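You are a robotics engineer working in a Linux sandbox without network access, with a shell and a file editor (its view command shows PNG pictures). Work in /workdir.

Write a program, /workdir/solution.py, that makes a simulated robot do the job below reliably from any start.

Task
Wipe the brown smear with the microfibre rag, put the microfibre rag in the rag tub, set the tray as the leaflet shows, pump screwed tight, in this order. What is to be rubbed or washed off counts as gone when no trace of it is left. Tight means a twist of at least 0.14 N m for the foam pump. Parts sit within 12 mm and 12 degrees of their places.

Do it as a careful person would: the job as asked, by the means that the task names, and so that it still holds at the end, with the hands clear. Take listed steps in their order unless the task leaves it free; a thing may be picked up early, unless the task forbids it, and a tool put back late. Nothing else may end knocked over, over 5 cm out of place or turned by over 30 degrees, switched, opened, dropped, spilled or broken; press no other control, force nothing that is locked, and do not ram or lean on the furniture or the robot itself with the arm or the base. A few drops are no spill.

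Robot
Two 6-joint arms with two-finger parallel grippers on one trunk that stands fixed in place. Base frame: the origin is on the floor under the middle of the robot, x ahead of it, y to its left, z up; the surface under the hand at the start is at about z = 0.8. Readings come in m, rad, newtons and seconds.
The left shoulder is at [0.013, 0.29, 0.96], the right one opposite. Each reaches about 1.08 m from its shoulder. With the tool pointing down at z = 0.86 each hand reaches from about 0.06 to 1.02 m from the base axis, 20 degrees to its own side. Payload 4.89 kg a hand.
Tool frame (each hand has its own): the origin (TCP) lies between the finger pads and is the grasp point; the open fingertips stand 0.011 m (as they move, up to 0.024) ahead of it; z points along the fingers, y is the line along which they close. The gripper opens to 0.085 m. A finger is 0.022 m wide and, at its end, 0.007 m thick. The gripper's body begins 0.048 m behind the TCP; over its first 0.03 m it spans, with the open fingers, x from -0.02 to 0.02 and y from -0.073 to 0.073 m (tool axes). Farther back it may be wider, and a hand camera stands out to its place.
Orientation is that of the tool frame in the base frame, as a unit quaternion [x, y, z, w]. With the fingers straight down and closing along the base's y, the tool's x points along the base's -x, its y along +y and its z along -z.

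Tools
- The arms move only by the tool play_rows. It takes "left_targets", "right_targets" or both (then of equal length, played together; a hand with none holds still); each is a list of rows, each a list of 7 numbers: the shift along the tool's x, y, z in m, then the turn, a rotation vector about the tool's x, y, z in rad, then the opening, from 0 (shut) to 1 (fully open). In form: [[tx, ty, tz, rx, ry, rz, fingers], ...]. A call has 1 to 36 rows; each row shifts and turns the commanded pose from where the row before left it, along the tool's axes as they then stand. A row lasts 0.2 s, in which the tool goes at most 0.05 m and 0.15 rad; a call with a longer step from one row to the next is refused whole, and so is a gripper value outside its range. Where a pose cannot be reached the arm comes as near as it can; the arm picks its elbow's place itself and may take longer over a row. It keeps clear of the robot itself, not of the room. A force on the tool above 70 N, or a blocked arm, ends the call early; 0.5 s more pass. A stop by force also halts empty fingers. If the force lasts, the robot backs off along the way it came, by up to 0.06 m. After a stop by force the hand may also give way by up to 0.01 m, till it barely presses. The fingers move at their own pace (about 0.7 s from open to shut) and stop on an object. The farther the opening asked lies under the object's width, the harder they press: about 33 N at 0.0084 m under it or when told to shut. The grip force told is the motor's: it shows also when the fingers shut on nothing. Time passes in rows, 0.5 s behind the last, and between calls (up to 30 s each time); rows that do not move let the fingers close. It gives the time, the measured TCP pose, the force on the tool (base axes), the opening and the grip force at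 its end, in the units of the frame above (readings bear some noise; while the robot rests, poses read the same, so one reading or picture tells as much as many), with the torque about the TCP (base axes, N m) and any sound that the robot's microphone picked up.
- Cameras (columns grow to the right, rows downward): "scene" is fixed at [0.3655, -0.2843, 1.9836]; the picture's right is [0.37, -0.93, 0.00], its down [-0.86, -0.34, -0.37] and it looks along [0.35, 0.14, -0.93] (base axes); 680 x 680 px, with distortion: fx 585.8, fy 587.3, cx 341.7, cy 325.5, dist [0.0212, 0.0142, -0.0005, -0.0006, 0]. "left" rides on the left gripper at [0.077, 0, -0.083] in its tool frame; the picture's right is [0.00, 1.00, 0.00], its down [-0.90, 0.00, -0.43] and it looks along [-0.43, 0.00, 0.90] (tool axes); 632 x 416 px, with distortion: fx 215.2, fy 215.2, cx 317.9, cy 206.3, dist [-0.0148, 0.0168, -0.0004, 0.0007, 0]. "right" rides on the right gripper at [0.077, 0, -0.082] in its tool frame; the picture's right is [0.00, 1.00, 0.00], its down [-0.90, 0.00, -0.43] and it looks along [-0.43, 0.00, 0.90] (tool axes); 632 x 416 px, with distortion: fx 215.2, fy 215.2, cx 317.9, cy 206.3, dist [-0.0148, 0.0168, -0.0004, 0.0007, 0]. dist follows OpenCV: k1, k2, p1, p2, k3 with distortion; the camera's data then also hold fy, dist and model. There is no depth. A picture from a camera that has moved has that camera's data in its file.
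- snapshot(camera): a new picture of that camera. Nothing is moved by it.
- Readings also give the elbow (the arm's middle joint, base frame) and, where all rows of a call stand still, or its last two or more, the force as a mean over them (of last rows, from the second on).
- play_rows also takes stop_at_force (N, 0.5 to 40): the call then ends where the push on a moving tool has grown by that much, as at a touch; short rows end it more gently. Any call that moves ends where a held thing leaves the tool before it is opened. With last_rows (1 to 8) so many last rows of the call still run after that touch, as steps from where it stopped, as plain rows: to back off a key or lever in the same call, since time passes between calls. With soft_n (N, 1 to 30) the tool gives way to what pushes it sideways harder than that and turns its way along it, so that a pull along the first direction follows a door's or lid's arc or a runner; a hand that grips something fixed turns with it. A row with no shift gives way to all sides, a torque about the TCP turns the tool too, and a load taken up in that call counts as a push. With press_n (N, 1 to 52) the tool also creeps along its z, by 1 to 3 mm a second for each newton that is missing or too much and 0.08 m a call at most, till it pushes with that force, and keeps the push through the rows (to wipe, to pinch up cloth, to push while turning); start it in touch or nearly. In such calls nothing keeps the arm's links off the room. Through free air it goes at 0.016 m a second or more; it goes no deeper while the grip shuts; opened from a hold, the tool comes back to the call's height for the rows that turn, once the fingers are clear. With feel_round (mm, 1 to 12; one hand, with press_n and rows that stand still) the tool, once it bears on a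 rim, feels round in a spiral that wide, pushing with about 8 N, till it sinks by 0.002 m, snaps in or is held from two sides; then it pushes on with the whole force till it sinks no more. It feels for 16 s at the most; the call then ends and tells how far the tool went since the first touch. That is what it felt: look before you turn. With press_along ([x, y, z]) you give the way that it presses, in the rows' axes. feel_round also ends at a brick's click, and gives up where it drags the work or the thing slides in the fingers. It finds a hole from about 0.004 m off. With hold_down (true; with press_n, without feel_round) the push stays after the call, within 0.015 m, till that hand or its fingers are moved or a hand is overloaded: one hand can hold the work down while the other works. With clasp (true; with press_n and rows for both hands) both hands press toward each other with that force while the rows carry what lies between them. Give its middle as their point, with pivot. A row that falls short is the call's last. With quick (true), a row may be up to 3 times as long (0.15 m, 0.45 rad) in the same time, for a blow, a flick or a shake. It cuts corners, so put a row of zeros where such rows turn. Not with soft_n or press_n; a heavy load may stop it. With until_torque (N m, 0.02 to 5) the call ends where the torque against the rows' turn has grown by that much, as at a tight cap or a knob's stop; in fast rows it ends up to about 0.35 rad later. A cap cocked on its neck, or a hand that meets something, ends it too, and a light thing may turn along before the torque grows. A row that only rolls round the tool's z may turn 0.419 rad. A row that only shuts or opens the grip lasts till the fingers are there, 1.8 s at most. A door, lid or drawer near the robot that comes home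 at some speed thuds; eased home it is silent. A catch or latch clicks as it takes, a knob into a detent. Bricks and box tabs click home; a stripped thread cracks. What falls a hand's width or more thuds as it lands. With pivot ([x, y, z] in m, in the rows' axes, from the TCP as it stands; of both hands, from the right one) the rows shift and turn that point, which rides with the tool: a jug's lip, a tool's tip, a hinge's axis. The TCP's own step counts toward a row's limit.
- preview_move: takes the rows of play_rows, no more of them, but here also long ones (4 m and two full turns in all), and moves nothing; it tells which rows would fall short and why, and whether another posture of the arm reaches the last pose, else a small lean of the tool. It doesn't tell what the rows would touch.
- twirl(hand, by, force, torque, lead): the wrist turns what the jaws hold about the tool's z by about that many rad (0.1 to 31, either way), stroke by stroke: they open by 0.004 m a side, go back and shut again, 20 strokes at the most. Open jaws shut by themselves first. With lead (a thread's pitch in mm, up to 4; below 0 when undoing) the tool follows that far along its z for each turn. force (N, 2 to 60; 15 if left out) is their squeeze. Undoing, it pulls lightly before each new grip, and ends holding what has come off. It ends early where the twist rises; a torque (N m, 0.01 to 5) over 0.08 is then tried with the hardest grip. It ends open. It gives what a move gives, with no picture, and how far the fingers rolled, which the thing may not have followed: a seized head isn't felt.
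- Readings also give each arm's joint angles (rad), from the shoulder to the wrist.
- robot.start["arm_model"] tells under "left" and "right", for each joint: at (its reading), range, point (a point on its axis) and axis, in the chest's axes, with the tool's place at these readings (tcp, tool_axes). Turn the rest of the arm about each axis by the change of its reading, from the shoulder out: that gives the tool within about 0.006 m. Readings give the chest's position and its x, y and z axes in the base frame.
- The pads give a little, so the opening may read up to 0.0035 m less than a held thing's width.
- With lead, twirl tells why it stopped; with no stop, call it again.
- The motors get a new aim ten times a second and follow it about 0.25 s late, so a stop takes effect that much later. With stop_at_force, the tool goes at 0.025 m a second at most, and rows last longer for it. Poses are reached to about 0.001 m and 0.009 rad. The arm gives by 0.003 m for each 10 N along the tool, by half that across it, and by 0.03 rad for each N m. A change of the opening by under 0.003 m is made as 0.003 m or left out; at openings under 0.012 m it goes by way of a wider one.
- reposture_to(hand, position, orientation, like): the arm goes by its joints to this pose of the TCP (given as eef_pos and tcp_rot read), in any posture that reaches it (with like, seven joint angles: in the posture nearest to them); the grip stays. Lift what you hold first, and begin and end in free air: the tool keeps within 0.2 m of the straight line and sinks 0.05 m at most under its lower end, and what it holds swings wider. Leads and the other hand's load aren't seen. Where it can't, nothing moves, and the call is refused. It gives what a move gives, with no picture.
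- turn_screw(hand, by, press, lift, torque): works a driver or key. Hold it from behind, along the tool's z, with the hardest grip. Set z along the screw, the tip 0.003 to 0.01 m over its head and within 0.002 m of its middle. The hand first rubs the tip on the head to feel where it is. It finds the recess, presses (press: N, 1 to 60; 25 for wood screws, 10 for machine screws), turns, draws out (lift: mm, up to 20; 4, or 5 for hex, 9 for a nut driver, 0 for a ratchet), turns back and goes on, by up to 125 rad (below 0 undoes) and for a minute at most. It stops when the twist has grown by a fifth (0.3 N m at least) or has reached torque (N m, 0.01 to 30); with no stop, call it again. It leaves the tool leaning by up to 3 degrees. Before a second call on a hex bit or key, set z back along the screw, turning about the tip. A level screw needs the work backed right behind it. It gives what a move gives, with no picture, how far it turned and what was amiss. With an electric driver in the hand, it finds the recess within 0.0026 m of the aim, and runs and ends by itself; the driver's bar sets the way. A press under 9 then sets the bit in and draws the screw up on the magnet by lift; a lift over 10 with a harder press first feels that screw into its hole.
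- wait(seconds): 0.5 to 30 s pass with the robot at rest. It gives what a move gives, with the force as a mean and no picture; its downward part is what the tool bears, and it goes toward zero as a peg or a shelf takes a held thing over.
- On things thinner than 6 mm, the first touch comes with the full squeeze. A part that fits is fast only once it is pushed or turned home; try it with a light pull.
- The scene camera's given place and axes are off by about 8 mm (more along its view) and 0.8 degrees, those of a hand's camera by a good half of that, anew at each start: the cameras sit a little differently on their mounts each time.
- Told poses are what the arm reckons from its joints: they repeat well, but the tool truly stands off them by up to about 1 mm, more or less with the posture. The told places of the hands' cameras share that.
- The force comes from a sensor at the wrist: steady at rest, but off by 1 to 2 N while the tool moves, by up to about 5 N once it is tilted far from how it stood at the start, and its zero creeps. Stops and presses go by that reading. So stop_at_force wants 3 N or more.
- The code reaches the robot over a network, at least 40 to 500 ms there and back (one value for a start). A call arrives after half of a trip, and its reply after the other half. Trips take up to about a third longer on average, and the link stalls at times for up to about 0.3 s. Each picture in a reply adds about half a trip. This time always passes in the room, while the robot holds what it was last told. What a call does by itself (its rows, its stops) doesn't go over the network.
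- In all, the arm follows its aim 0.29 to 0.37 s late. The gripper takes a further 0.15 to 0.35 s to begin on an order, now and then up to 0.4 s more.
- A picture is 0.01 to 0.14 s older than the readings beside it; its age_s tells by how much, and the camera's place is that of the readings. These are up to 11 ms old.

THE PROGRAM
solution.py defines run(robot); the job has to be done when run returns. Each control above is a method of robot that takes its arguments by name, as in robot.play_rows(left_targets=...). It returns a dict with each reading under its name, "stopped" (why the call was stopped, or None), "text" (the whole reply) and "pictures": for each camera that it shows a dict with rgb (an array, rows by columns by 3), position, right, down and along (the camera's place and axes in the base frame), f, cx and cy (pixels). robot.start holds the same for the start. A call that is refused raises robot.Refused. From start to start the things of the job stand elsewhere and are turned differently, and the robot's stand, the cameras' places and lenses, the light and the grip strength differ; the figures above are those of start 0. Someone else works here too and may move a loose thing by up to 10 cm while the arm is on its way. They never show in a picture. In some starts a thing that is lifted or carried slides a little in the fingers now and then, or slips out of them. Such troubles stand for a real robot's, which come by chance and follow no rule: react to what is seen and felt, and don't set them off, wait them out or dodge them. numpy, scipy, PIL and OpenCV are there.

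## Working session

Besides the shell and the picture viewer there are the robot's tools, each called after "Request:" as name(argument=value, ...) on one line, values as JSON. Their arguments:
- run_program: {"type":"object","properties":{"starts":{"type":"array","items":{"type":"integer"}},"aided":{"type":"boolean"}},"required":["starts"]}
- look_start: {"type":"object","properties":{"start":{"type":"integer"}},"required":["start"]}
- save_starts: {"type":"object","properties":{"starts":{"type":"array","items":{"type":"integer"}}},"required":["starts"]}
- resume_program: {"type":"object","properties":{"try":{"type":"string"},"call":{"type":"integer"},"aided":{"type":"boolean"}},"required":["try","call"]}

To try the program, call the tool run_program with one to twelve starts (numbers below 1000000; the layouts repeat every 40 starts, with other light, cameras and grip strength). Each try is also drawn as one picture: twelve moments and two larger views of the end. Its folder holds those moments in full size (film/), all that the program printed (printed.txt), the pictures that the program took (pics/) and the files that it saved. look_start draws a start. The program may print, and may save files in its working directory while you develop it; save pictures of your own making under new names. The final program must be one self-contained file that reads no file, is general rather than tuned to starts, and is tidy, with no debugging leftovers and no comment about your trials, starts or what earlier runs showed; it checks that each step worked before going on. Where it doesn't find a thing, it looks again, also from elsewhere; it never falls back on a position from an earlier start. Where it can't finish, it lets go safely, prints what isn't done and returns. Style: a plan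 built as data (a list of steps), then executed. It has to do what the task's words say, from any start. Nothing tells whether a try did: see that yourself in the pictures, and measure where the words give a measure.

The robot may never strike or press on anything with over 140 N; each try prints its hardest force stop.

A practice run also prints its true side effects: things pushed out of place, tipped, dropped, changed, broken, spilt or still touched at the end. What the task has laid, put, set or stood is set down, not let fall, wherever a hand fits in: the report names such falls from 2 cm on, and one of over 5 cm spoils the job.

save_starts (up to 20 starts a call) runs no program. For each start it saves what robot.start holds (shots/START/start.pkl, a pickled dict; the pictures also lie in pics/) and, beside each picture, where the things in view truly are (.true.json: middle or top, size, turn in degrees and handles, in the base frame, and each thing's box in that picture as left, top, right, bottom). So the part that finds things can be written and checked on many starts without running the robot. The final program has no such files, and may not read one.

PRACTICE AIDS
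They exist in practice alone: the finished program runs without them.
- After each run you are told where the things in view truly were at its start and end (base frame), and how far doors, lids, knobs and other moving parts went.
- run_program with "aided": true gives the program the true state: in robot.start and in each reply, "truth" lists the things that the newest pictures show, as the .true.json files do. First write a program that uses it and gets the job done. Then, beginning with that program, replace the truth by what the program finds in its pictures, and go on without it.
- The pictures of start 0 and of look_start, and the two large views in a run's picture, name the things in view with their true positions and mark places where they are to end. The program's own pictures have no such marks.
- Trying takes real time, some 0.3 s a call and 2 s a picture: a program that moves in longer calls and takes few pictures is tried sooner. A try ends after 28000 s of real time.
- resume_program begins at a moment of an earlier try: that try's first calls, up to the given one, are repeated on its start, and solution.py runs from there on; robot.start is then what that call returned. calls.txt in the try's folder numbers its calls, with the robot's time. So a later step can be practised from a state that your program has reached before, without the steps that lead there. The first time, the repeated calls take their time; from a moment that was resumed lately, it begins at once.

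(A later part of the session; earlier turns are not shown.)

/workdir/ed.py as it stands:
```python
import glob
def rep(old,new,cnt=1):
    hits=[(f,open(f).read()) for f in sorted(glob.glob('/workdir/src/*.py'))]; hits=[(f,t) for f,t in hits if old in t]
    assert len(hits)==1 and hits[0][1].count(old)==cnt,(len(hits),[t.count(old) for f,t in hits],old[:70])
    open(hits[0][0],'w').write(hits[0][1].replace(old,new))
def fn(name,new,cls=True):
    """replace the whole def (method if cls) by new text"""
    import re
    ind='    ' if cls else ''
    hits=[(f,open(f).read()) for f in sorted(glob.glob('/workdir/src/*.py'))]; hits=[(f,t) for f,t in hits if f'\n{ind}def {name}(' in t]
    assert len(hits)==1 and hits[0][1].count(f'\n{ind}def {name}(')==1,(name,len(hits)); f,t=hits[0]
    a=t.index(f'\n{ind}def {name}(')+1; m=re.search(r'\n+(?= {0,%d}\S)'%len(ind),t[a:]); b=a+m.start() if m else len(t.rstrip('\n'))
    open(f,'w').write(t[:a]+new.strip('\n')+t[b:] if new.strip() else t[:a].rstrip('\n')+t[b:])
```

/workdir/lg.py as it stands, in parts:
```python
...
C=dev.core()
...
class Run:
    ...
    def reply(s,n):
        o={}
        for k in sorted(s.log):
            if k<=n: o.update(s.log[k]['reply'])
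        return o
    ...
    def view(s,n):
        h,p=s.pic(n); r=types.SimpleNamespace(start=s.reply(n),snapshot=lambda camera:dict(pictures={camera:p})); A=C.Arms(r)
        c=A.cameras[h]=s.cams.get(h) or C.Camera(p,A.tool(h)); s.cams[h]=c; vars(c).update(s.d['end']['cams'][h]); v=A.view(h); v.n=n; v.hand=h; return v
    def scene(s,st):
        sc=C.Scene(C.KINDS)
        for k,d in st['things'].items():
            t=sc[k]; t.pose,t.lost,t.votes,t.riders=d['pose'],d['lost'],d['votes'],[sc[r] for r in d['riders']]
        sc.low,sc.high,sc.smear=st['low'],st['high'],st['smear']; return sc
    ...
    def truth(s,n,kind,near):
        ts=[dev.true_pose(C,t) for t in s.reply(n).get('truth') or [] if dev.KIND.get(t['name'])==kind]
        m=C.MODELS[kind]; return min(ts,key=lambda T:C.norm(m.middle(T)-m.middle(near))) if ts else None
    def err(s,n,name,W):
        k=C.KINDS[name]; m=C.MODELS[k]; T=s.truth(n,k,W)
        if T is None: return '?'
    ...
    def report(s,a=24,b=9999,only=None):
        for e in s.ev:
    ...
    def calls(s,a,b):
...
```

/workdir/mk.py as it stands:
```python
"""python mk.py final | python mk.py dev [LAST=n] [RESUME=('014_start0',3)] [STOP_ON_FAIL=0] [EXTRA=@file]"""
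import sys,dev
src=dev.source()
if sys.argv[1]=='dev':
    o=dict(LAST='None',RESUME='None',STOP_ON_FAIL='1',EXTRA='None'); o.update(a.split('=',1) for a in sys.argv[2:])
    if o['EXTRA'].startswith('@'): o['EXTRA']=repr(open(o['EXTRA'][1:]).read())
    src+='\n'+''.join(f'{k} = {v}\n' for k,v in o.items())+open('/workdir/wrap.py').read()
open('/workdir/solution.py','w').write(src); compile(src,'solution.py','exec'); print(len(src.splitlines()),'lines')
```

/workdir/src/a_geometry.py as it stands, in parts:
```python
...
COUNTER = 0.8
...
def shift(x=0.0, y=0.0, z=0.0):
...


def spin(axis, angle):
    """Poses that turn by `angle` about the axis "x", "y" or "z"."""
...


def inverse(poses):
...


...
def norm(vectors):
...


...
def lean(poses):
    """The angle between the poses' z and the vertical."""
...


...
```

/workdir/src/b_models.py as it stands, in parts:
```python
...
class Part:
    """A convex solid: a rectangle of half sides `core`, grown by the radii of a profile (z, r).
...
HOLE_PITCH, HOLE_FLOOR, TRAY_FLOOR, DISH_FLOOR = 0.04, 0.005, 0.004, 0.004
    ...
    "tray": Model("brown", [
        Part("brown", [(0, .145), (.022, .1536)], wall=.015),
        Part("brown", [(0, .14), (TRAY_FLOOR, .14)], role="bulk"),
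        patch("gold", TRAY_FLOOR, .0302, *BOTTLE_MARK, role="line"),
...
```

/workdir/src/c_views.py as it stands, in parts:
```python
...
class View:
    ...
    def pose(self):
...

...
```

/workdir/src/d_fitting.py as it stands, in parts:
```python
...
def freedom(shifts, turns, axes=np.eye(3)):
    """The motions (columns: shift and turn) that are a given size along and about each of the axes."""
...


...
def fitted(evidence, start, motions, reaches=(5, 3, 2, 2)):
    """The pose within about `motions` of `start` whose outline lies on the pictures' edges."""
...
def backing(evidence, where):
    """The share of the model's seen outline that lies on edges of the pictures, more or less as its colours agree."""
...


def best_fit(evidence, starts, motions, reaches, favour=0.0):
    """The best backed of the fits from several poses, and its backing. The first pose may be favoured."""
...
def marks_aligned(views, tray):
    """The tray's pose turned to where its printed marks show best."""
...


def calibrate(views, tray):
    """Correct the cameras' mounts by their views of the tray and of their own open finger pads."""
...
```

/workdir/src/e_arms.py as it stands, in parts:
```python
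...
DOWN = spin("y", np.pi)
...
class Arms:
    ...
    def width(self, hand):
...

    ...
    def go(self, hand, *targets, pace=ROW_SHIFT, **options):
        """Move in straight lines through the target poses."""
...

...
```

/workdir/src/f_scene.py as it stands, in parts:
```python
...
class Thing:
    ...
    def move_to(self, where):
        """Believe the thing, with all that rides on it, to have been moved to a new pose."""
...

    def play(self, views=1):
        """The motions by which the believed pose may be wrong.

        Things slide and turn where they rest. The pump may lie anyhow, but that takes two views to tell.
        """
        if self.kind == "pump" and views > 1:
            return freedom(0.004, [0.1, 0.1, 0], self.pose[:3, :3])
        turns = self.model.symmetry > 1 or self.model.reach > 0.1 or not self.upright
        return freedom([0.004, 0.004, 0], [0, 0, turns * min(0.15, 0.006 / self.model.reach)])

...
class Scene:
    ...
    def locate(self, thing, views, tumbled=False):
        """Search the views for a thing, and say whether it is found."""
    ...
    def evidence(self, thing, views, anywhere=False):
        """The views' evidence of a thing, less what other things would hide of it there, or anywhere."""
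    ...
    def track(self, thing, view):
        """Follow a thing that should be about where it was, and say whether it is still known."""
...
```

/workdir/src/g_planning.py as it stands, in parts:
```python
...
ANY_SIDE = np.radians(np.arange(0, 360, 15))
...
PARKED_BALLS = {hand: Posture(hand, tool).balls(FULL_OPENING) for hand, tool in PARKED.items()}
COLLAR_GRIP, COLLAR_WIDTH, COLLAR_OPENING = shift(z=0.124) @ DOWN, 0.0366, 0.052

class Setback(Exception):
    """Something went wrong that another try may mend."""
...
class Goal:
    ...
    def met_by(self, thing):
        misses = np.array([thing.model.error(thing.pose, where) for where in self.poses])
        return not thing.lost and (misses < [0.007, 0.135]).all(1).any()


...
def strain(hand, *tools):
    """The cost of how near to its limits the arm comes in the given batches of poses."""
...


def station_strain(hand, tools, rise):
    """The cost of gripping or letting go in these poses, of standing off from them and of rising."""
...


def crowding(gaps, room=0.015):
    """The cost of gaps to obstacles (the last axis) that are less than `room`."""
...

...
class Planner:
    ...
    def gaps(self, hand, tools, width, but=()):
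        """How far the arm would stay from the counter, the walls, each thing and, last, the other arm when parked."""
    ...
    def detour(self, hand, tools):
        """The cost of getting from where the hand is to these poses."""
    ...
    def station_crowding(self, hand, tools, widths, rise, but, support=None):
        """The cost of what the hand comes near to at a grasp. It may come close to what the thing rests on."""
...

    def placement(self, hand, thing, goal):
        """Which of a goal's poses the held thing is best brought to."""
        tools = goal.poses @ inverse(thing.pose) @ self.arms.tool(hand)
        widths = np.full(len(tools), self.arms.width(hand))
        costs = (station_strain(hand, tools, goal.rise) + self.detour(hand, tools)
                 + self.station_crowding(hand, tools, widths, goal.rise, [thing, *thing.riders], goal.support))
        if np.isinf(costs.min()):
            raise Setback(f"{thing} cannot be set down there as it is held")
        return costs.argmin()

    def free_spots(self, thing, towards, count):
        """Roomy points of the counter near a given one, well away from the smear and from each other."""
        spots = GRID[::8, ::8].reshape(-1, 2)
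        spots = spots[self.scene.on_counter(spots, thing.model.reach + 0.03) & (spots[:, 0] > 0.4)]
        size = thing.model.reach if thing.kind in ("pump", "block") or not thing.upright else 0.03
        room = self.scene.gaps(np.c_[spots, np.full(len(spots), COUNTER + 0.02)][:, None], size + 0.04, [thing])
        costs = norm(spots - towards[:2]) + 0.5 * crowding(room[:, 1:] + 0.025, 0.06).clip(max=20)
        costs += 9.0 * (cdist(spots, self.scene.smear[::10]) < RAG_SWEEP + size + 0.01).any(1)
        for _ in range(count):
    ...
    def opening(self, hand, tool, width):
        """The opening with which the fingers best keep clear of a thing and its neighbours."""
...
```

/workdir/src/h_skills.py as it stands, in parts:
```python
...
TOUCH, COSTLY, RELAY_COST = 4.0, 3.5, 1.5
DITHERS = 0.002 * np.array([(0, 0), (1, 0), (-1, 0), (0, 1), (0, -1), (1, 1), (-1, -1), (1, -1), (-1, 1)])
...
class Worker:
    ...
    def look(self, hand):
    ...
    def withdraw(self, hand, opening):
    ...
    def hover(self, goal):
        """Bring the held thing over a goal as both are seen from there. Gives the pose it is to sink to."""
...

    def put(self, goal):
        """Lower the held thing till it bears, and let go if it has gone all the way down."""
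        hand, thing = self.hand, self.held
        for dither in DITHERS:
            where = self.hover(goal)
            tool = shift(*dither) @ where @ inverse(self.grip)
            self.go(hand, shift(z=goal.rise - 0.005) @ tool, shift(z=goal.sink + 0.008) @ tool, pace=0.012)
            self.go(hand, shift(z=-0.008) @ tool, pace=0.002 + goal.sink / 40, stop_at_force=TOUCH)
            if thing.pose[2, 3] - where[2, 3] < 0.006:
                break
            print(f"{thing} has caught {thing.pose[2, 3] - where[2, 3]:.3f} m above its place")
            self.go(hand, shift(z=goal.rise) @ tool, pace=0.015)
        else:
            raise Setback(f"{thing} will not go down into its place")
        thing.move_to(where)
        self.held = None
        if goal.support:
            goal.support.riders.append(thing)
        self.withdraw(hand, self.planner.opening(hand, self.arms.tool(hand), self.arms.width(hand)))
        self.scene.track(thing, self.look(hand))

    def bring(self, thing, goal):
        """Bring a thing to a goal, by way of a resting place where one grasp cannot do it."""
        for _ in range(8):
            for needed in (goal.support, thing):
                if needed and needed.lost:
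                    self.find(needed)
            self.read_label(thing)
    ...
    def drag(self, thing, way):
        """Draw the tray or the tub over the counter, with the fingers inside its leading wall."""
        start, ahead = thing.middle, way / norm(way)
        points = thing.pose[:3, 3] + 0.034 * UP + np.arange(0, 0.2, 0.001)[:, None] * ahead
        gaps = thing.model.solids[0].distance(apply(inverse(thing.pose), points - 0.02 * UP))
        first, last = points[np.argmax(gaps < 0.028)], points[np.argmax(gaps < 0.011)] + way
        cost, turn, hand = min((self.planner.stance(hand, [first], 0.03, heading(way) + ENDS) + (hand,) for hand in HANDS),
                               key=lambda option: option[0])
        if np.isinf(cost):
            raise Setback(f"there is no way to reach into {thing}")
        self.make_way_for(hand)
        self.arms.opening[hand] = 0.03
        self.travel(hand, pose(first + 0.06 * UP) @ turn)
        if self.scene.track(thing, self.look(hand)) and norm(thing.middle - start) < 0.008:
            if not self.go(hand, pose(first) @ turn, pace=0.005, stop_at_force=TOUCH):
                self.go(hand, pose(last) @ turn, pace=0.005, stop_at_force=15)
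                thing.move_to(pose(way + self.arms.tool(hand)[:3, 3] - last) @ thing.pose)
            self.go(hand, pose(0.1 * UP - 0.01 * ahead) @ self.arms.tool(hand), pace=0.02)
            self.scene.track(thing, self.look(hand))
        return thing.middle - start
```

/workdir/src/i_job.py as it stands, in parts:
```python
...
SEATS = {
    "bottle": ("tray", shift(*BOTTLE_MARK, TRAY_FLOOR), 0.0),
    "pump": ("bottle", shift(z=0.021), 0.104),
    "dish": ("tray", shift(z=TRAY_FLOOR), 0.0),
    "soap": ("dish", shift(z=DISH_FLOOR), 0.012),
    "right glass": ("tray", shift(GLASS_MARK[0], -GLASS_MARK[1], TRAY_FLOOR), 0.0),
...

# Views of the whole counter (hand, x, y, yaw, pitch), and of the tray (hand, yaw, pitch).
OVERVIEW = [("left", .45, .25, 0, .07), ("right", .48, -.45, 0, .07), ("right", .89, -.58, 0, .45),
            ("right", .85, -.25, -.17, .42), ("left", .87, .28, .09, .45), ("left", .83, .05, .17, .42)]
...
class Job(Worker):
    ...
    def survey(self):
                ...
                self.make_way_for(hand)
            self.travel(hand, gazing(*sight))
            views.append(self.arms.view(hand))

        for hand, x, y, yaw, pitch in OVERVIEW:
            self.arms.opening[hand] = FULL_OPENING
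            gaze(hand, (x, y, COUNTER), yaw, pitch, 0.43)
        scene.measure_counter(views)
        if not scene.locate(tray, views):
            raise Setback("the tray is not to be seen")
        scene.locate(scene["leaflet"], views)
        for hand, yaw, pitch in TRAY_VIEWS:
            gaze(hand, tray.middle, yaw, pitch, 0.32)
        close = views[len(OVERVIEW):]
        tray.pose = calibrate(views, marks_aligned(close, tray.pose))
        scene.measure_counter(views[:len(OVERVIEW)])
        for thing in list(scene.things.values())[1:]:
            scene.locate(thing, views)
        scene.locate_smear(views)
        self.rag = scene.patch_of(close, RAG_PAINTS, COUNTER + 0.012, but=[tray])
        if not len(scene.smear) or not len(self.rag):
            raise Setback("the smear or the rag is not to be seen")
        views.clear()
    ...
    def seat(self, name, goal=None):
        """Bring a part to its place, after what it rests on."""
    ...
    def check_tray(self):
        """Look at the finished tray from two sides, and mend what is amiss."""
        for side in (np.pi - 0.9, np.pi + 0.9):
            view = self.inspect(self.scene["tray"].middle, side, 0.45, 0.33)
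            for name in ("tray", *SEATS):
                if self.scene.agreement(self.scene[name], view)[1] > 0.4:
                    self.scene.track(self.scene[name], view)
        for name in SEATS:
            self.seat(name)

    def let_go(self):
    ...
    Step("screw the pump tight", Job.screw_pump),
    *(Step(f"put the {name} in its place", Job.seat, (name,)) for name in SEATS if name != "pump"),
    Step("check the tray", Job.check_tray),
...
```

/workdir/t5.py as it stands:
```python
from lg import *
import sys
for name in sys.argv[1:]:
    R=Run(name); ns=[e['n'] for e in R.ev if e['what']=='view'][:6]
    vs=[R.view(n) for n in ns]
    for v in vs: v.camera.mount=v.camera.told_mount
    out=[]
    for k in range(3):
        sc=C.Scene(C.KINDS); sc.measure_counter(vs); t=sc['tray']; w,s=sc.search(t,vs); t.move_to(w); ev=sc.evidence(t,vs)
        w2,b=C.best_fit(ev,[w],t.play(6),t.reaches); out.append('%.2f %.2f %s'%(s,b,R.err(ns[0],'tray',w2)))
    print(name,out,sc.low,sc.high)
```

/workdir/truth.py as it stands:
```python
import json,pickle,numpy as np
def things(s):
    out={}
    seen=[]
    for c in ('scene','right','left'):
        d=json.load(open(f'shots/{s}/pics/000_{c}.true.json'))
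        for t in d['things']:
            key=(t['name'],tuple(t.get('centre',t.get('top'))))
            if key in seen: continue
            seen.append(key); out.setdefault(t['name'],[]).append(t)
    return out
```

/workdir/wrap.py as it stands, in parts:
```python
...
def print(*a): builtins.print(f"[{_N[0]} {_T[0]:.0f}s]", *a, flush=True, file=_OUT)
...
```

```bash
cd /workdir && export OMP_NUM_THREADS=1 && cat > t4.py <<'E'
from ed import *
rep('''        Part("brown", [(0, .145), (.022, .1536)], wall=.015),
        Part("brown", [(0, .14), (TRAY_FLOOR, .14)], role="bulk"),''','''        Part("brown hole", [(0, .145), (.022, .1536)], wall=.015),
        Part("brown hole", [(0, .14), (TRAY_FLOOR, .14)], role="bulk"),''')
rep('''        if not scene.locate(tray, views):
            raise Setback("the tray is not to be seen")
''','''        scene.locate(tray, views)
        if tray.pose is None:
            raise Setback("the tray is not to be seen")
''')
rep('''        tray.pose = calibrate(views, marks_aligned(close, tray.pose))''','''        tray.move_to(calibrate(views, marks_aligned(close, tray.pose)))''')
E
python t4.py; python t5.py 018_start5 018_start0 018_start4 018_start3 017_start7; cat src/a_geometry.py | sed -n 1,91p
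```

```text
018_start5 ['0.36 0.35 2.0,0.3,0.0 159d', '0.35 0.29 0.8,-2.5,0.0 62d', '0.34 0.30 0.3,-2.1,0.0 164d'] [ 0.222 -0.789] [1.068 0.597]
018_start0 ['0.40 0.29 2.6,-3.8,0.0 35d', '0.40 0.28 2.8,-3.0,0.0 108d', '0.39 0.31 2.4,-4.2,0.0 80d'] [ 0.321 -0.843] [1.176 0.552]
018_start4 ['0.46 0.38 2.4,1.1,0.0 72d', '0.45 0.37 1.7,1.2,0.0 17d', '0.43 0.35 2.0,1.0,0.0 115d'] [ 0.222 -0.81 ] [1.08 0.6 ]
018_start3 ['0.44 0.55 2.8,-10.8,0.0 0d', '0.43 0.32 3.1,-10.2,0.0 111d', '0.43 0.33 3.2,-10.1,0.0 49d'] [ 0.318 -0.699] [1.164 0.684]
017_start7 ['0.50 0.39 -0.5,-3.5,0.0 69d', '0.50 0.36 -0.1,-2.3,0.0 15d', '0.50 0.34 0.2,-2.7,0.0 14d'] [ 0.225 -0.702] [1.074 0.684]
"""Wipe the smear, put the rag in its tub and set the guest tray as the leaflet shows.

Every thing is known by a model made of convex parts. The hand cameras find the models by
colour and fix them by their outlines; grasps and paths are sampled and checked against the
same models. Poses are 4x4 matrices in the base frame, often in batches.
"""
from collections import namedtuple

import cv2
import numpy as np
from scipy.spatial import ConvexHull
from scipy.spatial.distance import cdist
from scipy.spatial.transform import Rotation

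HANDS = ("left", "right")
COUNTER = 0.8
UP = np.array([0.0, 0.0, 1.0])
RANDOM = np.random.default_rng(1)


# ------------------------------------------------------------------ geometry

def pose(at=(0.0, 0.0, 0.0), turn=(0.0, 0.0, 0.0)):
    """Poses from positions and rotation vectors."""
    at, turn = np.broadcast_arrays(np.asarray(at, float), np.asarray(turn, float))
    out = np.zeros(at.shape[:-1] + (4, 4))
    matrices = Rotation.from_rotvec(turn.reshape(-1, 3).copy()).as_matrix()
    out[..., :3, :3] = matrices.reshape(at.shape + (3,))
    out[..., :3, 3] = at
    out[..., 3, 3] = 1.0
    return out


def shift(x=0.0, y=0.0, z=0.0):
    return pose(np.stack(np.broadcast_arrays(x, y, z), -1))


def spin(axis, angle):
    """Poses that turn by `angle` about the axis "x", "y" or "z"."""
    return pose(turn=np.multiply.outer(angle, np.eye(3)["xyz".index(axis)]))


def inverse(poses):
    return np.linalg.inv(poses)


def apply(poses, points):
    return points @ np.swapaxes(poses[..., :3, :3], -1, -2) + poses[..., None, :3, 3]


def norm(vectors):
    return np.sqrt(np.sum(np.square(vectors), axis=-1))


def turn_of(poses):
    return Rotation.from_matrix(poses[..., :3, :3]).as_rotvec()


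def heading(vector):
    return np.arctan2(vector[..., 1], vector[..., 0])


def wrap(angle, period=2 * np.pi):
    return (angle + period / 2) % period - period / 2


def lean(poses):
    """The angle between the poses' z and the vertical."""
    return np.arccos(np.clip(poses[..., 2, 2], -1.0, 1.0))


def nudged(start, steps, about):
    """`start` shifted by steps[:3] and turned by steps[3:] about one of its own points."""
    steps = np.asarray(steps, float)
    centre = start[..., :3, :3] @ about + start[..., :3, 3]
    return pose(centre + steps[..., :3], steps[..., 3:]) @ pose(-centre) @ start


def between(start, end, shares):
    """Poses on the straight way from one pose to another."""
    shares = np.asarray(shares, float)[:, None]
    return nudged(start, shares * np.r_[end[:3, 3] - start[:3, 3], turn_of(end @ inverse(start))],
                  np.zeros(3))


def directions(count):
    """Unit vectors spread evenly over the sphere."""
    k = np.arange(count) + 0.5
    z = 1 - 2 * k / count
    flat = np.sqrt(1 - z * z)
    return np.stack([flat * np.cos(2.399963 * k), flat * np.sin(2.399963 * k), z], -1)
```

```bash
cd /workdir && export OMP_NUM_THREADS=1 && cat > t5.py <<'E'
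from lg import *
import sys
for name in sys.argv[1:]:
    R=Run(name)
    for e in R.ev:
        if e['what']=='track' and 'cover' in e['thing'] and e['after'][2,3]>.85:
            n=e['n']; v=R.view(n); sc=R.scene(e['state']); t=sc[e['thing']]; ev=sc.evidence(t,[v]); T=R.truth(n,'cover',t.pose)
            tl=[x['tilt'] for x in R.reply(n)['truth'] if 'cover' in x['name'] and C.norm(np.array(x['centre'])-t.middle)<.02]
            w,b=C.best_fit(ev,[t.pose],t.play(),t.reaches)
            w2=C.fitted(ev,w,C.freedom([.003,.003,.003],[.15,.15,0]),(5,3,2,2))
            print(name,n,tl,'d %.2f'%C.norm(v.eye-t.middle),'%.2f %.2f'%(b,C.backing(ev,w2)),R.err(n,t.name,w2))
E
python t5.py 018_start0 018_start4 018_start3 017_start7
```

```text
018_start0 234 [0] d 0.19 1.12 1.13 0.5,0.3,-0.1 1d
018_start0 247 [0] d 0.25 0.89 0.86 0.3,-1.8,-0.4 1d
018_start4 262 [0] d 0.20 1.13 1.14 -0.9,-0.3,0.2 0d
018_start4 276 [18] d 0.20 0.54 1.17 -0.5,-0.1,0.0 15d lean15/0
018_start4 309 [18] d 0.17 0.30 0.39 -0.9,-0.8,-3.8 3d lean3/0
018_start4 345 [0] d 0.30 1.07 1.07 0.1,-1.5,-0.4 0d
018_start4 345 [18] d 0.25 0.56 0.61 -0.3,-0.9,-3.8 2d lean2/0
018_start4 347 [0] d 0.24 0.99 0.99 0.3,-0.4,-0.2 0d
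018_start4 347 [18] d 0.32 0.43 0.49 -0.2,-1.9,-5.2 4d lean4/0
018_start4 349 [0] d 0.31 1.00 1.00 -0.1,-1.8,-1.0 0d
018_start4 349 [18] d 0.25 0.49 0.56 -1.3,-1.1,-4.4 3d lean3/0
018_start4 351 [0] d 0.24 1.01 1.00 0.0,-0.7,-0.2 0d
018_start4 351 [18] d 0.32 0.39 0.45 -1.3,-2.1,-5.0 3d lean3/0
018_start4 371 [0] d 0.32 1.08 1.08 -0.3,-1.0,-1.2 1d
018_start4 371 [18] d 0.24 0.44 0.54 -0.5,-0.9,-4.4 4d lean4/0
018_start4 373 [0] d 0.24 1.02 1.02 0.3,-0.6,0.0 0d
018_start4 373 [18] d 0.32 0.39 0.41 -0.2,-1.6,-5.1 3d lean3/0
018_start4 389 [0] d 0.32 1.09 1.09 0.6,-1.1,-1.0 0d
018_start4 389 [18] d 0.24 0.45 0.56 -0.3,-0.6,-4.3 4d lean4/0
018_start4 391 [0] d 0.24 1.00 1.01 -0.3,-0.6,-0.1 0d
018_start4 391 [18] d 0.32 0.39 0.45 -0.8,-1.7,-4.9 4d lean4/0
018_start3 255 [0] d 0.20 1.08 1.09 0.1,-0.6,0.5 0d
018_start3 277 [0] d 0.20 1.01 1.01 0.2,-0.4,0.5 1d
018_start3 304 [0] d 0.19 0.93 0.92 0.5,-0.8,0.4 1d
018_start3 343 [0] d 0.32 1.06 1.06 0.2,-1.8,-1.0 1d
018_start3 343 [0] d 0.26 1.04 1.04 0.7,-0.3,-0.3 0d
018_start3 345 [0] d 0.24 1.02 1.03 0.6,-0.4,0.1 0d
018_start3 345 [0] d 0.33 1.13 1.13 1.5,2.0,-0.8 0d
017_start7 227 [0] d 0.20 1.00 1.01 0.3,-0.4,-0.0 0d
017_start7 241 [0] d 0.20 1.00 1.00 0.2,-0.1,-0.1 1d
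017_start7 313 [0] d 0.32 1.06 1.06 -0.2,-0.2,-1.2 1d
017_start7 313 [0] d 0.26 0.99 1.00 0.5,0.3,-0.5 0d
017_start7 315 [0] d 0.26 1.01 1.01 0.8,-0.2,-0.5 0d
017_start7 315 [0] d 0.32 1.07 1.07 1.3,0.4,-1.0 1d
```

```bash
cd /workdir && export OMP_NUM_THREADS=1 && cat > t4.py <<'E'
from ed import *
rep('''        Things slide and turn where they rest. The pump may lie anyhow, but that takes two views to tell.
        """
''','''        Things slide and turn where they rest. A cover may sit cocked on its glass.
        The pump may lie anyhow, but that takes two views to tell.
        """
        if self.kind == "cover" and self.pose[2, 3] > COUNTER + 0.04:
            return freedom(0.003, [0.15, 0.15, 0])
''')
rep('''(misses < [0.007, 0.135]).all(1).any()''','''(misses < [0.007, 0.22 if thing.kind == "pump" else 0.135]).all(1).any()''')
rep('''COLLAR_GRIP, COLLAR_WIDTH, COLLAR_OPENING =''','''# A cover is hooked over one side of the rim at a slant, drawn against it and levelled: its poses over its seat.
HOOKING = np.array([shift(0.027 + aside, 0, height) @ spin("y", slant) @ shift(-0.027) for aside, height, slant in (
    (.007, .021, .26), (.007, .01, .26), (-.002, .007, .26), (-.002, .0045, .26), (-.001, .0045, 0))])
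COLLAR_GRIP, COLLAR_WIDTH, COLLAR_OPENING =''')
fn('placement','''    def placement(self, hand, thing, goal):
        """Which of a goal's poses the held thing is best brought to."""
        tools = shift(z=0.003) @ goal.poses @ inverse(thing.pose) @ self.arms.tool(hand)
        widths = np.full(len(tools), self.arms.width(hand))
        costs = (station_strain(hand, tools, goal.rise) + self.detour(hand, tools)
                 + self.station_crowding(hand, tools, widths, goal.rise, [thing, *thing.riders], goal.support))
        if np.isinf(costs.min()) and (goal.support or len(costs) > 1):
            raise Setback(f"{thing} cannot be set down there as it is held")
        return costs.argmin()

    def hooking(self, hand, cover, glass, seat):
        """The tool's poses for hooking the held cover over a glass, from the side that suits the arm best."""
        sides = spin("z", ANY_SIDE[::2])[:, None]
        tools = seat @ sides @ HOOKING @ inverse(sides) @ inverse(cover.pose) @ self.arms.tool(hand)
        costs = (strain(hand, tools).max(1) + lean(tools[:, 0] @ DOWN)
                 + crowding(self.gaps(hand, tools, self.arms.width(hand), [cover, glass]).min(1)))
        return tools[costs.argmin()]
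''')
fn('put','''    def put(self, goal):
        """Lower the held thing till it bears, and let go if it has gone all the way down."""
        hand, thing = self.hand, self.held
        for dither in DITHERS:
            where = self.hover(goal)
            if thing.kind == "cover" and goal.support:
                tool, (first, *rest) = where @ inverse(self.grip), self.planner.hooking(hand, thing, goal.support, where)
                self.go(hand, first, pace=0.012)
                self.go(hand, *rest, pace=0.002, stop_at_force=2 * TOUCH)
                self.go(hand, shift(z=0.004) @ tool, pace=0.002, stop_at_force=TOUCH)
            else:
                tool = shift(*dither) @ where @ inverse(self.grip)
                self.go(hand, shift(z=goal.rise - 0.005) @ tool, shift(z=goal.sink + 0.008) @ tool, pace=0.012)
            self.go(hand, shift(z=-0.008) @ tool, pace=0.002 + goal.sink / 40, stop_at_force=TOUCH)
            if thing.pose[2, 3] - where[2, 3] < 0.006:
                break
            print(f"{thing} has caught {thing.pose[2, 3] - where[2, 3]:.3f} m above its place")
            self.go(hand, shift(z=goal.rise) @ tool, pace=0.015)
        else:
            raise Setback(f"{thing} will not go down into its place")
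        thing.move_to(where)
        self.held = None
        if goal.support:
            goal.support.riders.append(thing)
        self.withdraw(hand, self.planner.opening(hand, self.arms.tool(hand), self.arms.width(hand)))
        self.scene.track(thing, self.look(hand))
''')
rep('''        for name in SEATS:
            self.seat(name)
''','''        for name in LOOSE_PARTS:
            self.seat(name)
''')
rep('''for name in SEATS if name != "pump"),''','''for name in LOOSE_PARTS),''')
rep('''
# Views of the whole counter''','''LOOSE_PARTS = [name for name in SEATS if name != "pump"]

# Views of the whole counter''')
E
python t4.py; grep -n "def paced" -A8 src/e_arms.py; python -c "
from lg import *
R=Run('018_start3'); R.calls(37,95); R.report(37,95,['tray','tub'])
" | cut -c1-130; cat mock.py
```

```text
80:def paced(way, pace=ROW_SHIFT):
81-    """Poses along a way, one row apart, from its first to its last."""
82-    cost = np.r_[0, np.cumsum(np.maximum(norm(np.diff(way[:, :3, 3], axis=0)) / pace,
83-                                         norm(turn_of(inverse(way[:-1]) @ way[1:])) / ROW_TURN) + 1e-6)]
84-    places = np.interp(np.linspace(0, cost[-1], int(cost[-1]) + 2), cost, np.arange(len(way)))
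85-    legs = places.astype(int).clip(max=len(way) - 2)
86-    return np.array([between(way[k], way[k + 1], [place - k])[0] for k, place in zip(legs, places)])
87-
88-
37 l 4 op0.0840 [0.8464, 0.2468, 0.9066] w 0.0844 g 0.0 F [-0.4, -0.3, -0.5] 
38 snap left
39 l 4 op0.0840 [0.7624, 0.2835, 0.9912] w 0.0844 g 0.0 F [-0.2, -0.7, 0.7] 
40 snap left
41 l 14 op0.0300 [0.6297, -0.025, 0.8948] w 0.0304 g 0.1 F [-0.2, -0.2, 0.1] 
42 snap left
43 l 13 op0.0300 stop_at [0.6306, -0.0248, 0.8339] w 0.0304 g 0.0 F [-0.1, -0.3, 0.2] 
44 l 12 op0.0300 stop_at [0.6286, -0.0816, 0.8352] w 0.0304 g 0.6 F [-0.4, 4.7, 5.5] 
45 l 6 op0.0300 [0.6287, -0.0711, 0.9338] w 0.0304 g 0.0 F [-0.2, -0.1, -0.6] 
46 snap left
47 l 7 op0.0300 [0.6997, 0.2033, 0.991] w 0.0304 g 0.0 F [-0.1, -0.1, -0.8] 
48 snap left
49 l 9 op0.0300 [0.6275, -0.0634, 0.8949] w 0.0304 g 0.1 F [-0.6, -0.4, -0.2] 
50 snap left
51 l 12 op0.0300 stop_at [0.6289, -0.0631, 0.835] w 0.0304 g 0.0 F [0.0, 0.1, 0.0] 
52 l 12 op0.0300 stop_at [0.6277, -0.1192, 0.8368] w 0.0304 g 0.4 F [-0.5, 4.0, 5.0] 
53 l 6 op0.0300 [0.6278, -0.1103, 0.9344] w 0.0304 g 0.1 F [-0.1, -0.7, -0.8] 
54 snap left
55 l 8 op0.0300 [0.6982, 0.1974, 0.9931] w 0.0304 g 0.0 F [-0.2, -0.1, -0.7] 
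56 snap left
57 l 10 op0.0600 [0.6303, 0.0831, 0.9795] w 0.0604 g 0.2 F [0.5, -0.1, -0.5] 
58 snap left
59 l 2 op0.0600 [0.6213, 0.0121, 0.9792] w 0.0604 g 0.0 F [0.0, 0.2, -0.5] 
60 snap left
61 l 5 op0.0600 [0.621, 0.0118, 0.8554] w 0.0604 g 0.1 F [0.0, 0.0, 0.0] 
62 l 13 op0.0600 stop_at [0.621, 0.0117, 0.8273] w 0.0604 g 0.2 F [-0.5, 0.0, 2.2] stopped in row 10 (left hand): the force on the
63 l 9 op0.0000 press_n press_a [0.6208, 0.011, 0.8324] w 0.0076 g 19.3 F [-0.3, 0.2, 5.9] 
64 l 6 op0.0000 [0.6208, 0.0122, 0.9674] w 0.0072 g 18.6 F [0.2, -0.1, -0.7] 
65 l 12 op0.0000 [0.6759, 0.2804, 0.9697] w 0.0055 g 15.8 F [0.3, 0.2, -0.5] 
66 l 5 op0.0000 [0.6752, 0.28, 0.8557] w 0.0055 g 15.6 F [0.0, 0.0, -0.3] 
67 l 12 op0.0000 stop_at [0.6766, 0.2803, 0.8363] w 0.0055 g 15.3 F [0.0, -0.1, 1.1] stopped in row 8 (left hand): the force on th
68 l 36 op0.0000 press_n press_a [0.6611, 0.3147, 0.8294] w 0.0055 g 15.9 F [-0.5, 2.7, 8.4] 
69 l 36 op0.0000 press_n press_a [0.7072, 0.3008, 0.8295] w 0.0055 g 15.0 F [0.2, -3.0, 8.5] 
70 l 36 op0.0000 press_n press_a [0.6829, 0.2288, 0.8294] w 0.0055 g 15.8 F [-0.2, -3.4, 8.4] 
71 l 36 op0.0000 press_n press_a [0.6604, 0.2608, 0.8293] w 0.0055 g 15.4 F [0.0, 3.0, 8.8] 
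72 l 27 op0.0000 press_n press_a [0.6748, 0.278, 0.8295] w 0.0055 g 15.7 F [-1.5, -2.5, 8.5] 
73 l 6 op0.0000 [0.6742, 0.2799, 0.9656] w 0.0055 g 15.3 F [-0.2, 0.5, -0.2] 
74 l 11 op0.0000 [0.7251, 0.4788, 0.9797] w 0.0055 g 14.9 F [0.0, 0.2, -0.3] 
75 r 18 op0.0850 [0.6552, 0.2457, 1.0055] w 0.0851 g 0.0 F [-0.1, -0.1, 0.8] 
76 snap right
77 r 17 op0.0850 [0.3591, -0.4195, 1.1183] w 0.0851 g 0.1 F [0.0, -0.1, 0.5] 
78 snap left
79 l 7 op0.0000 [0.7245, 0.4784, 0.8807] w 0.0055 g 15.8 F [-0.2, 0.5, 0.1] 
80 l 7 op0.0000 stop_at [0.7248, 0.4786, 0.8498] w 0.0055 g 15.4 F [0.2, 0.1, 0.0] 
81 l 1 op0.0500 [0.7247, 0.4786, 0.8497] w 0.05 g 0.1 F [0.2, -0.1, 0.1] 
82 l 9 op0.0500 [0.7247, 0.4784, 0.9699] w 0.05 g 0.0 F [0.0, 0.2, -0.3] 
83 l 2 op0.0500 [0.6694, 0.4962, 1.0246] w 0.05 g 0.1 F [0.4, 0.3, -0.9] 
84 snap left
85 l 12 op0.0300 [0.6375, 0.1216, 0.8937] w 0.03 g 0.1 F [0.0, 0.1, -0.2] 
86 snap left
87 l 13 op0.0300 stop_at [0.6378, 0.1213, 0.8328] w 0.03 g 0.1 F [0.1, 0.1, -0.2] 
88 l 19 op0.0300 stop_at [0.6421, 0.2127, 0.8326] w 0.03 g 0.4 F [-1.0, -5.1, 9.0] 
89 l 6 op0.0300 [0.6417, 0.2034, 0.9292] w 0.03 g 0.1 F [-0.2, 0.0, -0.4] 
90 snap left
91 l 11 op0.0300 [0.3304, 0.2494, 1.1208] w 0.03 g 0.0 F [-0.1, 0.2, 0.5] 
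92 r 14 op0.0850 [0.7287, -0.5668, 0.8918] w 0.0851 g 0.2 F [-0.4, -2.3, 0.4] 
93 snap right
94 r 11 op0.0800 [0.6999, -0.4575, 0.9707] w 0.08 g 0.0 F [-0.3, -0.7, 0.5] 
95 snap right
42 rack tray | -0.0,-0.2,0.0 0d -> -0.9,-0.1,0.0 0d 
46 rack tray | 0.9,-1.6,1.2 1d -> -0.7,-0.2,1.2 0d 
50 rack tray | -0.7,-0.2,1.2 0d -> -0.7,-0.2,1.2 0d 
54 rack tray | 2.0,-2.2,2.8 0d -> 2.1,-0.0,2.8 1d 
78 rack tub | 1.9,-2.6,0.0 1d -> 1.0,1.2,0.0 0d 
84 rack tub | 1.0,1.2,0.0 0d -> 1.2,0.9,0.0 0d 
86 rack tray | 2.1,-0.0,2.8 1d -> 0.8,-1.4,2.8 0d 
90 rack tray | 1.2,-3.4,3.3 0d -> 0.4,-1.9,3.3 0d 
"""kinematic dry run of the plan on true layouts: python mock.py 'range(40)' [v]"""
import dev,truth,pickle,sys,time,numpy as np,builtins,traceback
C=dev.core(); FIX=pickle.load(open('fixed.pkl','rb')); V=len(sys.argv)>2
class Robot:
    class Refused(Exception): pass
    def __init__(s):
        s.T={h:C.PARKED[h].copy() for h in C.HANDS}; s.w={h:.085 for h in C.HANDS}; s.t=0; s.turn=0; s.twisting=False; s.obj={h:0 for h in C.HANDS}; s.start=s.read(); s.minease=1
    def read(s,stopped=None):
        o=dict(stopped=stopped,time=s.t)
        for h in C.HANDS: o.update({h+'_eef_pos':s.T[h][:3,3],h+'_tcp_rot':C.Rotation.from_matrix(s.T[h][:3,:3]).as_quat(),h+'_width':s.w[h],h+'_ft_torque':[0,0,.3*(s.turn>9.4 and s.w[h]<.04 and s.twisting)],h+'_grasp_force':9})
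        return o
    def play_rows(s,**kw):
        h='left' if 'left_targets' in kw else 'right'; stopped=None; s.t+=.9
        assert 1<=len(kw[h+'_targets'])<=36
        for r in kw[h+'_targets']:
            assert C.norm(r[:3])<=.05 and C.norm(r[3:6])<=.15 and 0<=r[6]<=1,r
            s.T[h]=s.T[h]@C.pose(r[:3],r[3:6]); s.t+=.2; s.w[h]=max(r[6]*.085,s.obj[h] if r[6]*.085<s.obj[h] else 0)
            if r[6]*.085>s.obj[h]+.001 and s.w[h]>0 and s.closed.get(h): s.obj[h]=0; s.closed[h]=False; s.twisting=False
            if r[6]*.085<s.obj[h]: s.closed[h]=True
            s.minease=min(s.minease,C.Posture(h,s.T[h]).ease)
            if 'until_torque' in kw:
                s.turn+=r[5]; s.twisting=True
                if s.turn>9.4: stopped='torque'; break
        return s.read(stopped)
class FV:
    def __init__(s,tool): s.tool=tool
def view(a,h): a.robot.t+=.5; return FV(a.tool(h))
C.Arms.view=view; C.Scene.review=lambda *a,**k:None; C.Scene.track=lambda s,t,v:True; C.Scene.track_in_hand=lambda *a:True
C.Scene.locate=lambda s,t,v,**k:setattr(t,'lost',False) or True; C.Scene.agreement=lambda *a:(1,1); C.Scene.traces=lambda s,v:np.zeros((0,2)); C.Worker.read_label=lambda s,t:None
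close=C.Worker.close_on
def close_on(s,h,t,tool,w,q): s.arms.robot.obj[h]=w; return close(s,h,t,tool,w,q)
C.Worker.close_on=close_on
take=C.Worker.take; NOTE=[]
def take2(s,t,tr):
    T=t.pose@tr.grasp; tl=np.degrees(C.lean(T@C.DOWN))
    if V or tr.cost>2.5 or (tr.goal.support is None and not len(s.scene.smear)): NOTE.append(f"{t.name[:9]}:{tr.hand[0]} c{tr.cost:.1f} t{tl:.0f}{'' if tr.goal.support else ' aside'}")
    take(s,t,tr)
C.Worker.take=take2
drag=C.Worker.drag
def drag2(s,t,w): NOTE.append(f'drag {t.name} {w[:2].round(2)}'); return drag(s,t,w)
C.Worker.drag=drag2
sf=C.Arms.set_fingers
def sf2(a,h,w,rows=1,**o):
    if w==0: a.robot.obj[h]=.007
    return sf(a,h,w,rows,**o)
C.Arms.set_fingers=sf2
C.print=lambda *a:NOTE.append(' '.join(map(str,a))) if not a[0].startswith(('done','the pump is tight')) else None
def make(s):
    r=Robot(); r.closed={}; j=C.Job(r); sc=j.scene; tt=dev.true_things(C,s); T=truth.things(s); sm=np.array(T['brown smear'][0]['centre'][:2])
    for t in sc.things.values():
        m=[i for i,(k,W) in enumerate(tt) if k==t.kind]
        if m: t.move_to(tt.pop(m[0])[1])
    for t in sc.things.values():
        if t.pose is not None and t.kind!='pump': t.pose=t.model.grounded(t.pose,.8)
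    sc['leaflet'].move_to(FIX[s]['leaflet'] if s in FIX else C.shift(*(sm+[.265,-.29]),.8)); sc['stand'].move_to(FIX[s]['stand'] if s in FIX else C.shift(*(sm+[.192,-.522]),.8))
    sc.low,sc.high=sm+[-.34,-.985],sm+[.503,.413]
    G=C.GRID.reshape(-1,2); full=G[np.max((G-sm)@(E:=C.ConvexHull(C.SMEAR_OUTLINE).equations)[:,:2].T+E[:,2],1)<0]
    def patch(views,paints,level,but,near=None):
        if 'smear' in paints: return full[sc.gaps(C.raised(full,.802)[:,None],0.)[:,3:].min(-1)>0]
        W=sc['tub'].pose if getattr(j,'stowed',0) else sc['tray'].pose
        return G[(np.abs(C.apply(C.inverse(W),C.raised(G,.8))[:,:2])<[.09,.05]).all(1)]
    sc.patch_of=patch; sc.smear=full; sc.locate_smear=lambda v:1; j.rag=patch(0,['rag'],0,0)
    ot=j.over_tub
    def ot2(): j.stowed=1; return ot()
    j.over_tub=ot2
    return j
if __name__=='__main__':
  for s in eval(sys.argv[1]):
    NOTE.clear(); j=make(s); c0=time.process_time(); C.TRIES=1
    try:
        for st in C.PLAN[1:]:
            if not C.carry_out(j,st): break
    except Exception: NOTE.append(traceback.format_exc()[-600:])
    print(s,f'{j.arms.robot.t:.0f}s cpu {time.process_time()-c0:.0f} ease {j.arms.robot.minease:.1f}','; '.join(NOTE),flush=True)
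```

```bash
cd /workdir && export OMP_NUM_THREADS=1 && python - <<'E'
from ed import *
rep('''thing.move_to(pose(way + self.arms.tool(hand)[:3, 3] - last) @ thing.pose)''','''thing.move_to(shift(*(way + self.arms.tool(hand)[:3, 3] - last)[:2]) @ thing.pose)''')
E
python mk.py dev STOP_ON_FAIL=0; python mock.py '[0,1]'; ls runs/013_start21 runs/013_start39 | head -40; python -c "
import truth,numpy as np
for s in range(40):
    T=truth.things(s); p=T['foam pump'][0]; sm=np.array(T['brown smear'][0]['centre'])
    print(s,p['centre'],p['yaw'],p['tilt'],'rel stand',(np.array(p['centre'])-sm-[.192,-.522,0])[:2].round(3))
"
```

```text
2157 lines
0 611s cpu 12 ease 0.3 
1 606s cpu 15 ease 0.4 pump:r c2.0 t2 aside
runs/013_start21:
L0.pkl
L1.pkl
L2.pkl
L3.pkl
L4.pkl
R0.pkl
R1.pkl
R2.pkl
R3.pkl
R4.pkl
calls.txt
film
film.png
pics
printed.txt
solution.py

runs/013_start39:
L0.pkl
L1.pkl
L2.pkl
L3.pkl
L4.pkl
R0.pkl
R1.pkl
R2.pkl
R3.pkl
R4.pkl
calls.txt
film
film.png
pics
printed.txt
solution.py
0 [0.802, -0.525, 0.811] -30.0 78 rel stand [-0.068 -0.138]
1 [0.918, -0.502, 0.811] 82.0 78 rel stand [ 0.148 -0.165]
2 [0.758, -0.493, 0.819] -25.0 90 rel stand [-0.062 -0.156]
3 [0.799, -0.322, 0.817] 176.0 93 rel stand [-0.071 -0.085]
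4 [0.666, -0.361, 0.811] -122.0 78 rel stand [-0.104 -0.024]
5 [0.631, -0.564, 0.811] -91.0 78 rel stand [-0.139 -0.227]
6 [0.748, -0.34, 0.811] -43.0 78 rel stand [-0.172 -0.103]
7 [0.704, -0.386, 0.811] 126.0 78 rel stand [-0.066 -0.149]
8 [0.545, -0.373, 0.811] -61.0 78 rel stand [-0.275  0.014]
9 [0.523, -0.35, 0.811] -24.0 78 rel stand [-0.297 -0.013]
10 [0.514, -0.278, 0.811] -32.0 78 rel stand [-0.306 -0.041]
11 [0.906, -0.397, 0.811] 86.0 78 rel stand [ 0.136 -0.06 ]
12 [0.792, -0.252, 0.893] 27.0 6 rel stand [0.022 0.035]
13 [1.002, -0.393, 0.811] 24.0 78 rel stand [ 0.132 -0.056]
14 [0.904, -0.539, 0.811] 57.0 78 rel stand [ 0.134 -0.202]
15 [0.771, -0.454, 0.817] 21.0 93 rel stand [ 0.001 -0.067]
16 [0.91, -0.381, 0.811] -63.0 78 rel stand [ 0.04  -0.094]
17 [0.694, -0.367, 0.83] 81.0 96 rel stand [-0.076  0.02 ]
18 [0.684, -0.322, 0.817] -113.0 93 rel stand [-0.136 -0.035]
19 [0.935, -0.371, 0.811] 65.0 78 rel stand [ 0.115 -0.034]
20 [0.841, -0.538, 0.811] -112.0 78 rel stand [ 0.021 -0.151]
21 [0.807, -0.329, 0.819] 135.0 93 rel stand [0.037 0.008]
22 [0.81, -0.318, 0.835] 46.0 99 rel stand [-0.06  -0.031]
23 [0.869, -0.505, 0.811] 39.0 78 rel stand [-0.001 -0.118]
24 [0.744, -0.531, 0.811] -82.0 78 rel stand [-0.026 -0.094]
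25 [0.661, -0.531, 0.817] 20.0 93 rel stand [-0.209 -0.194]
26 [0.77, -0.329, 0.813] 10.0 83 rel stand [-0.1   -0.042]
27 [0.797, -0.387, 0.826] 0.0 93 rel stand [0.027 0.05 ]
28 [0.942, -0.568, 0.817] 176.0 93 rel stand [ 0.072 -0.131]
29 [0.907, -0.519, 0.811] 167.0 78 rel stand [ 0.087 -0.182]
30 [0.521, -0.459, 0.811] -26.0 78 rel stand [-0.299 -0.122]
31 [0.585, -0.382, 0.817] -63.0 93 rel stand [-0.185 -0.095]
32 [0.869, -0.328, 0.817] 37.0 93 rel stand [-0.051 -0.041]
33 [0.745, -0.726, 0.811] -5.0 78 rel stand [-0.125 -0.289]
34 [0.996, -0.404, 0.811] 117.0 78 rel stand [ 0.126 -0.067]
35 [0.719, -0.674, 0.811] 34.0 78 rel stand [-0.151 -0.287]
36 [0.94, -0.299, 0.811] 51.0 78 rel stand [ 0.12  -0.062]
37 [0.761, -0.667, 0.811] -84.0 78 rel stand [-0.109 -0.28 ]
38 [0.833, -0.656, 0.811] -63.0 78 rel stand [-0.037 -0.269]
39 [0.724, -0.349, 0.826] 125.0 93 rel stand [-0.146 -0.012]
```

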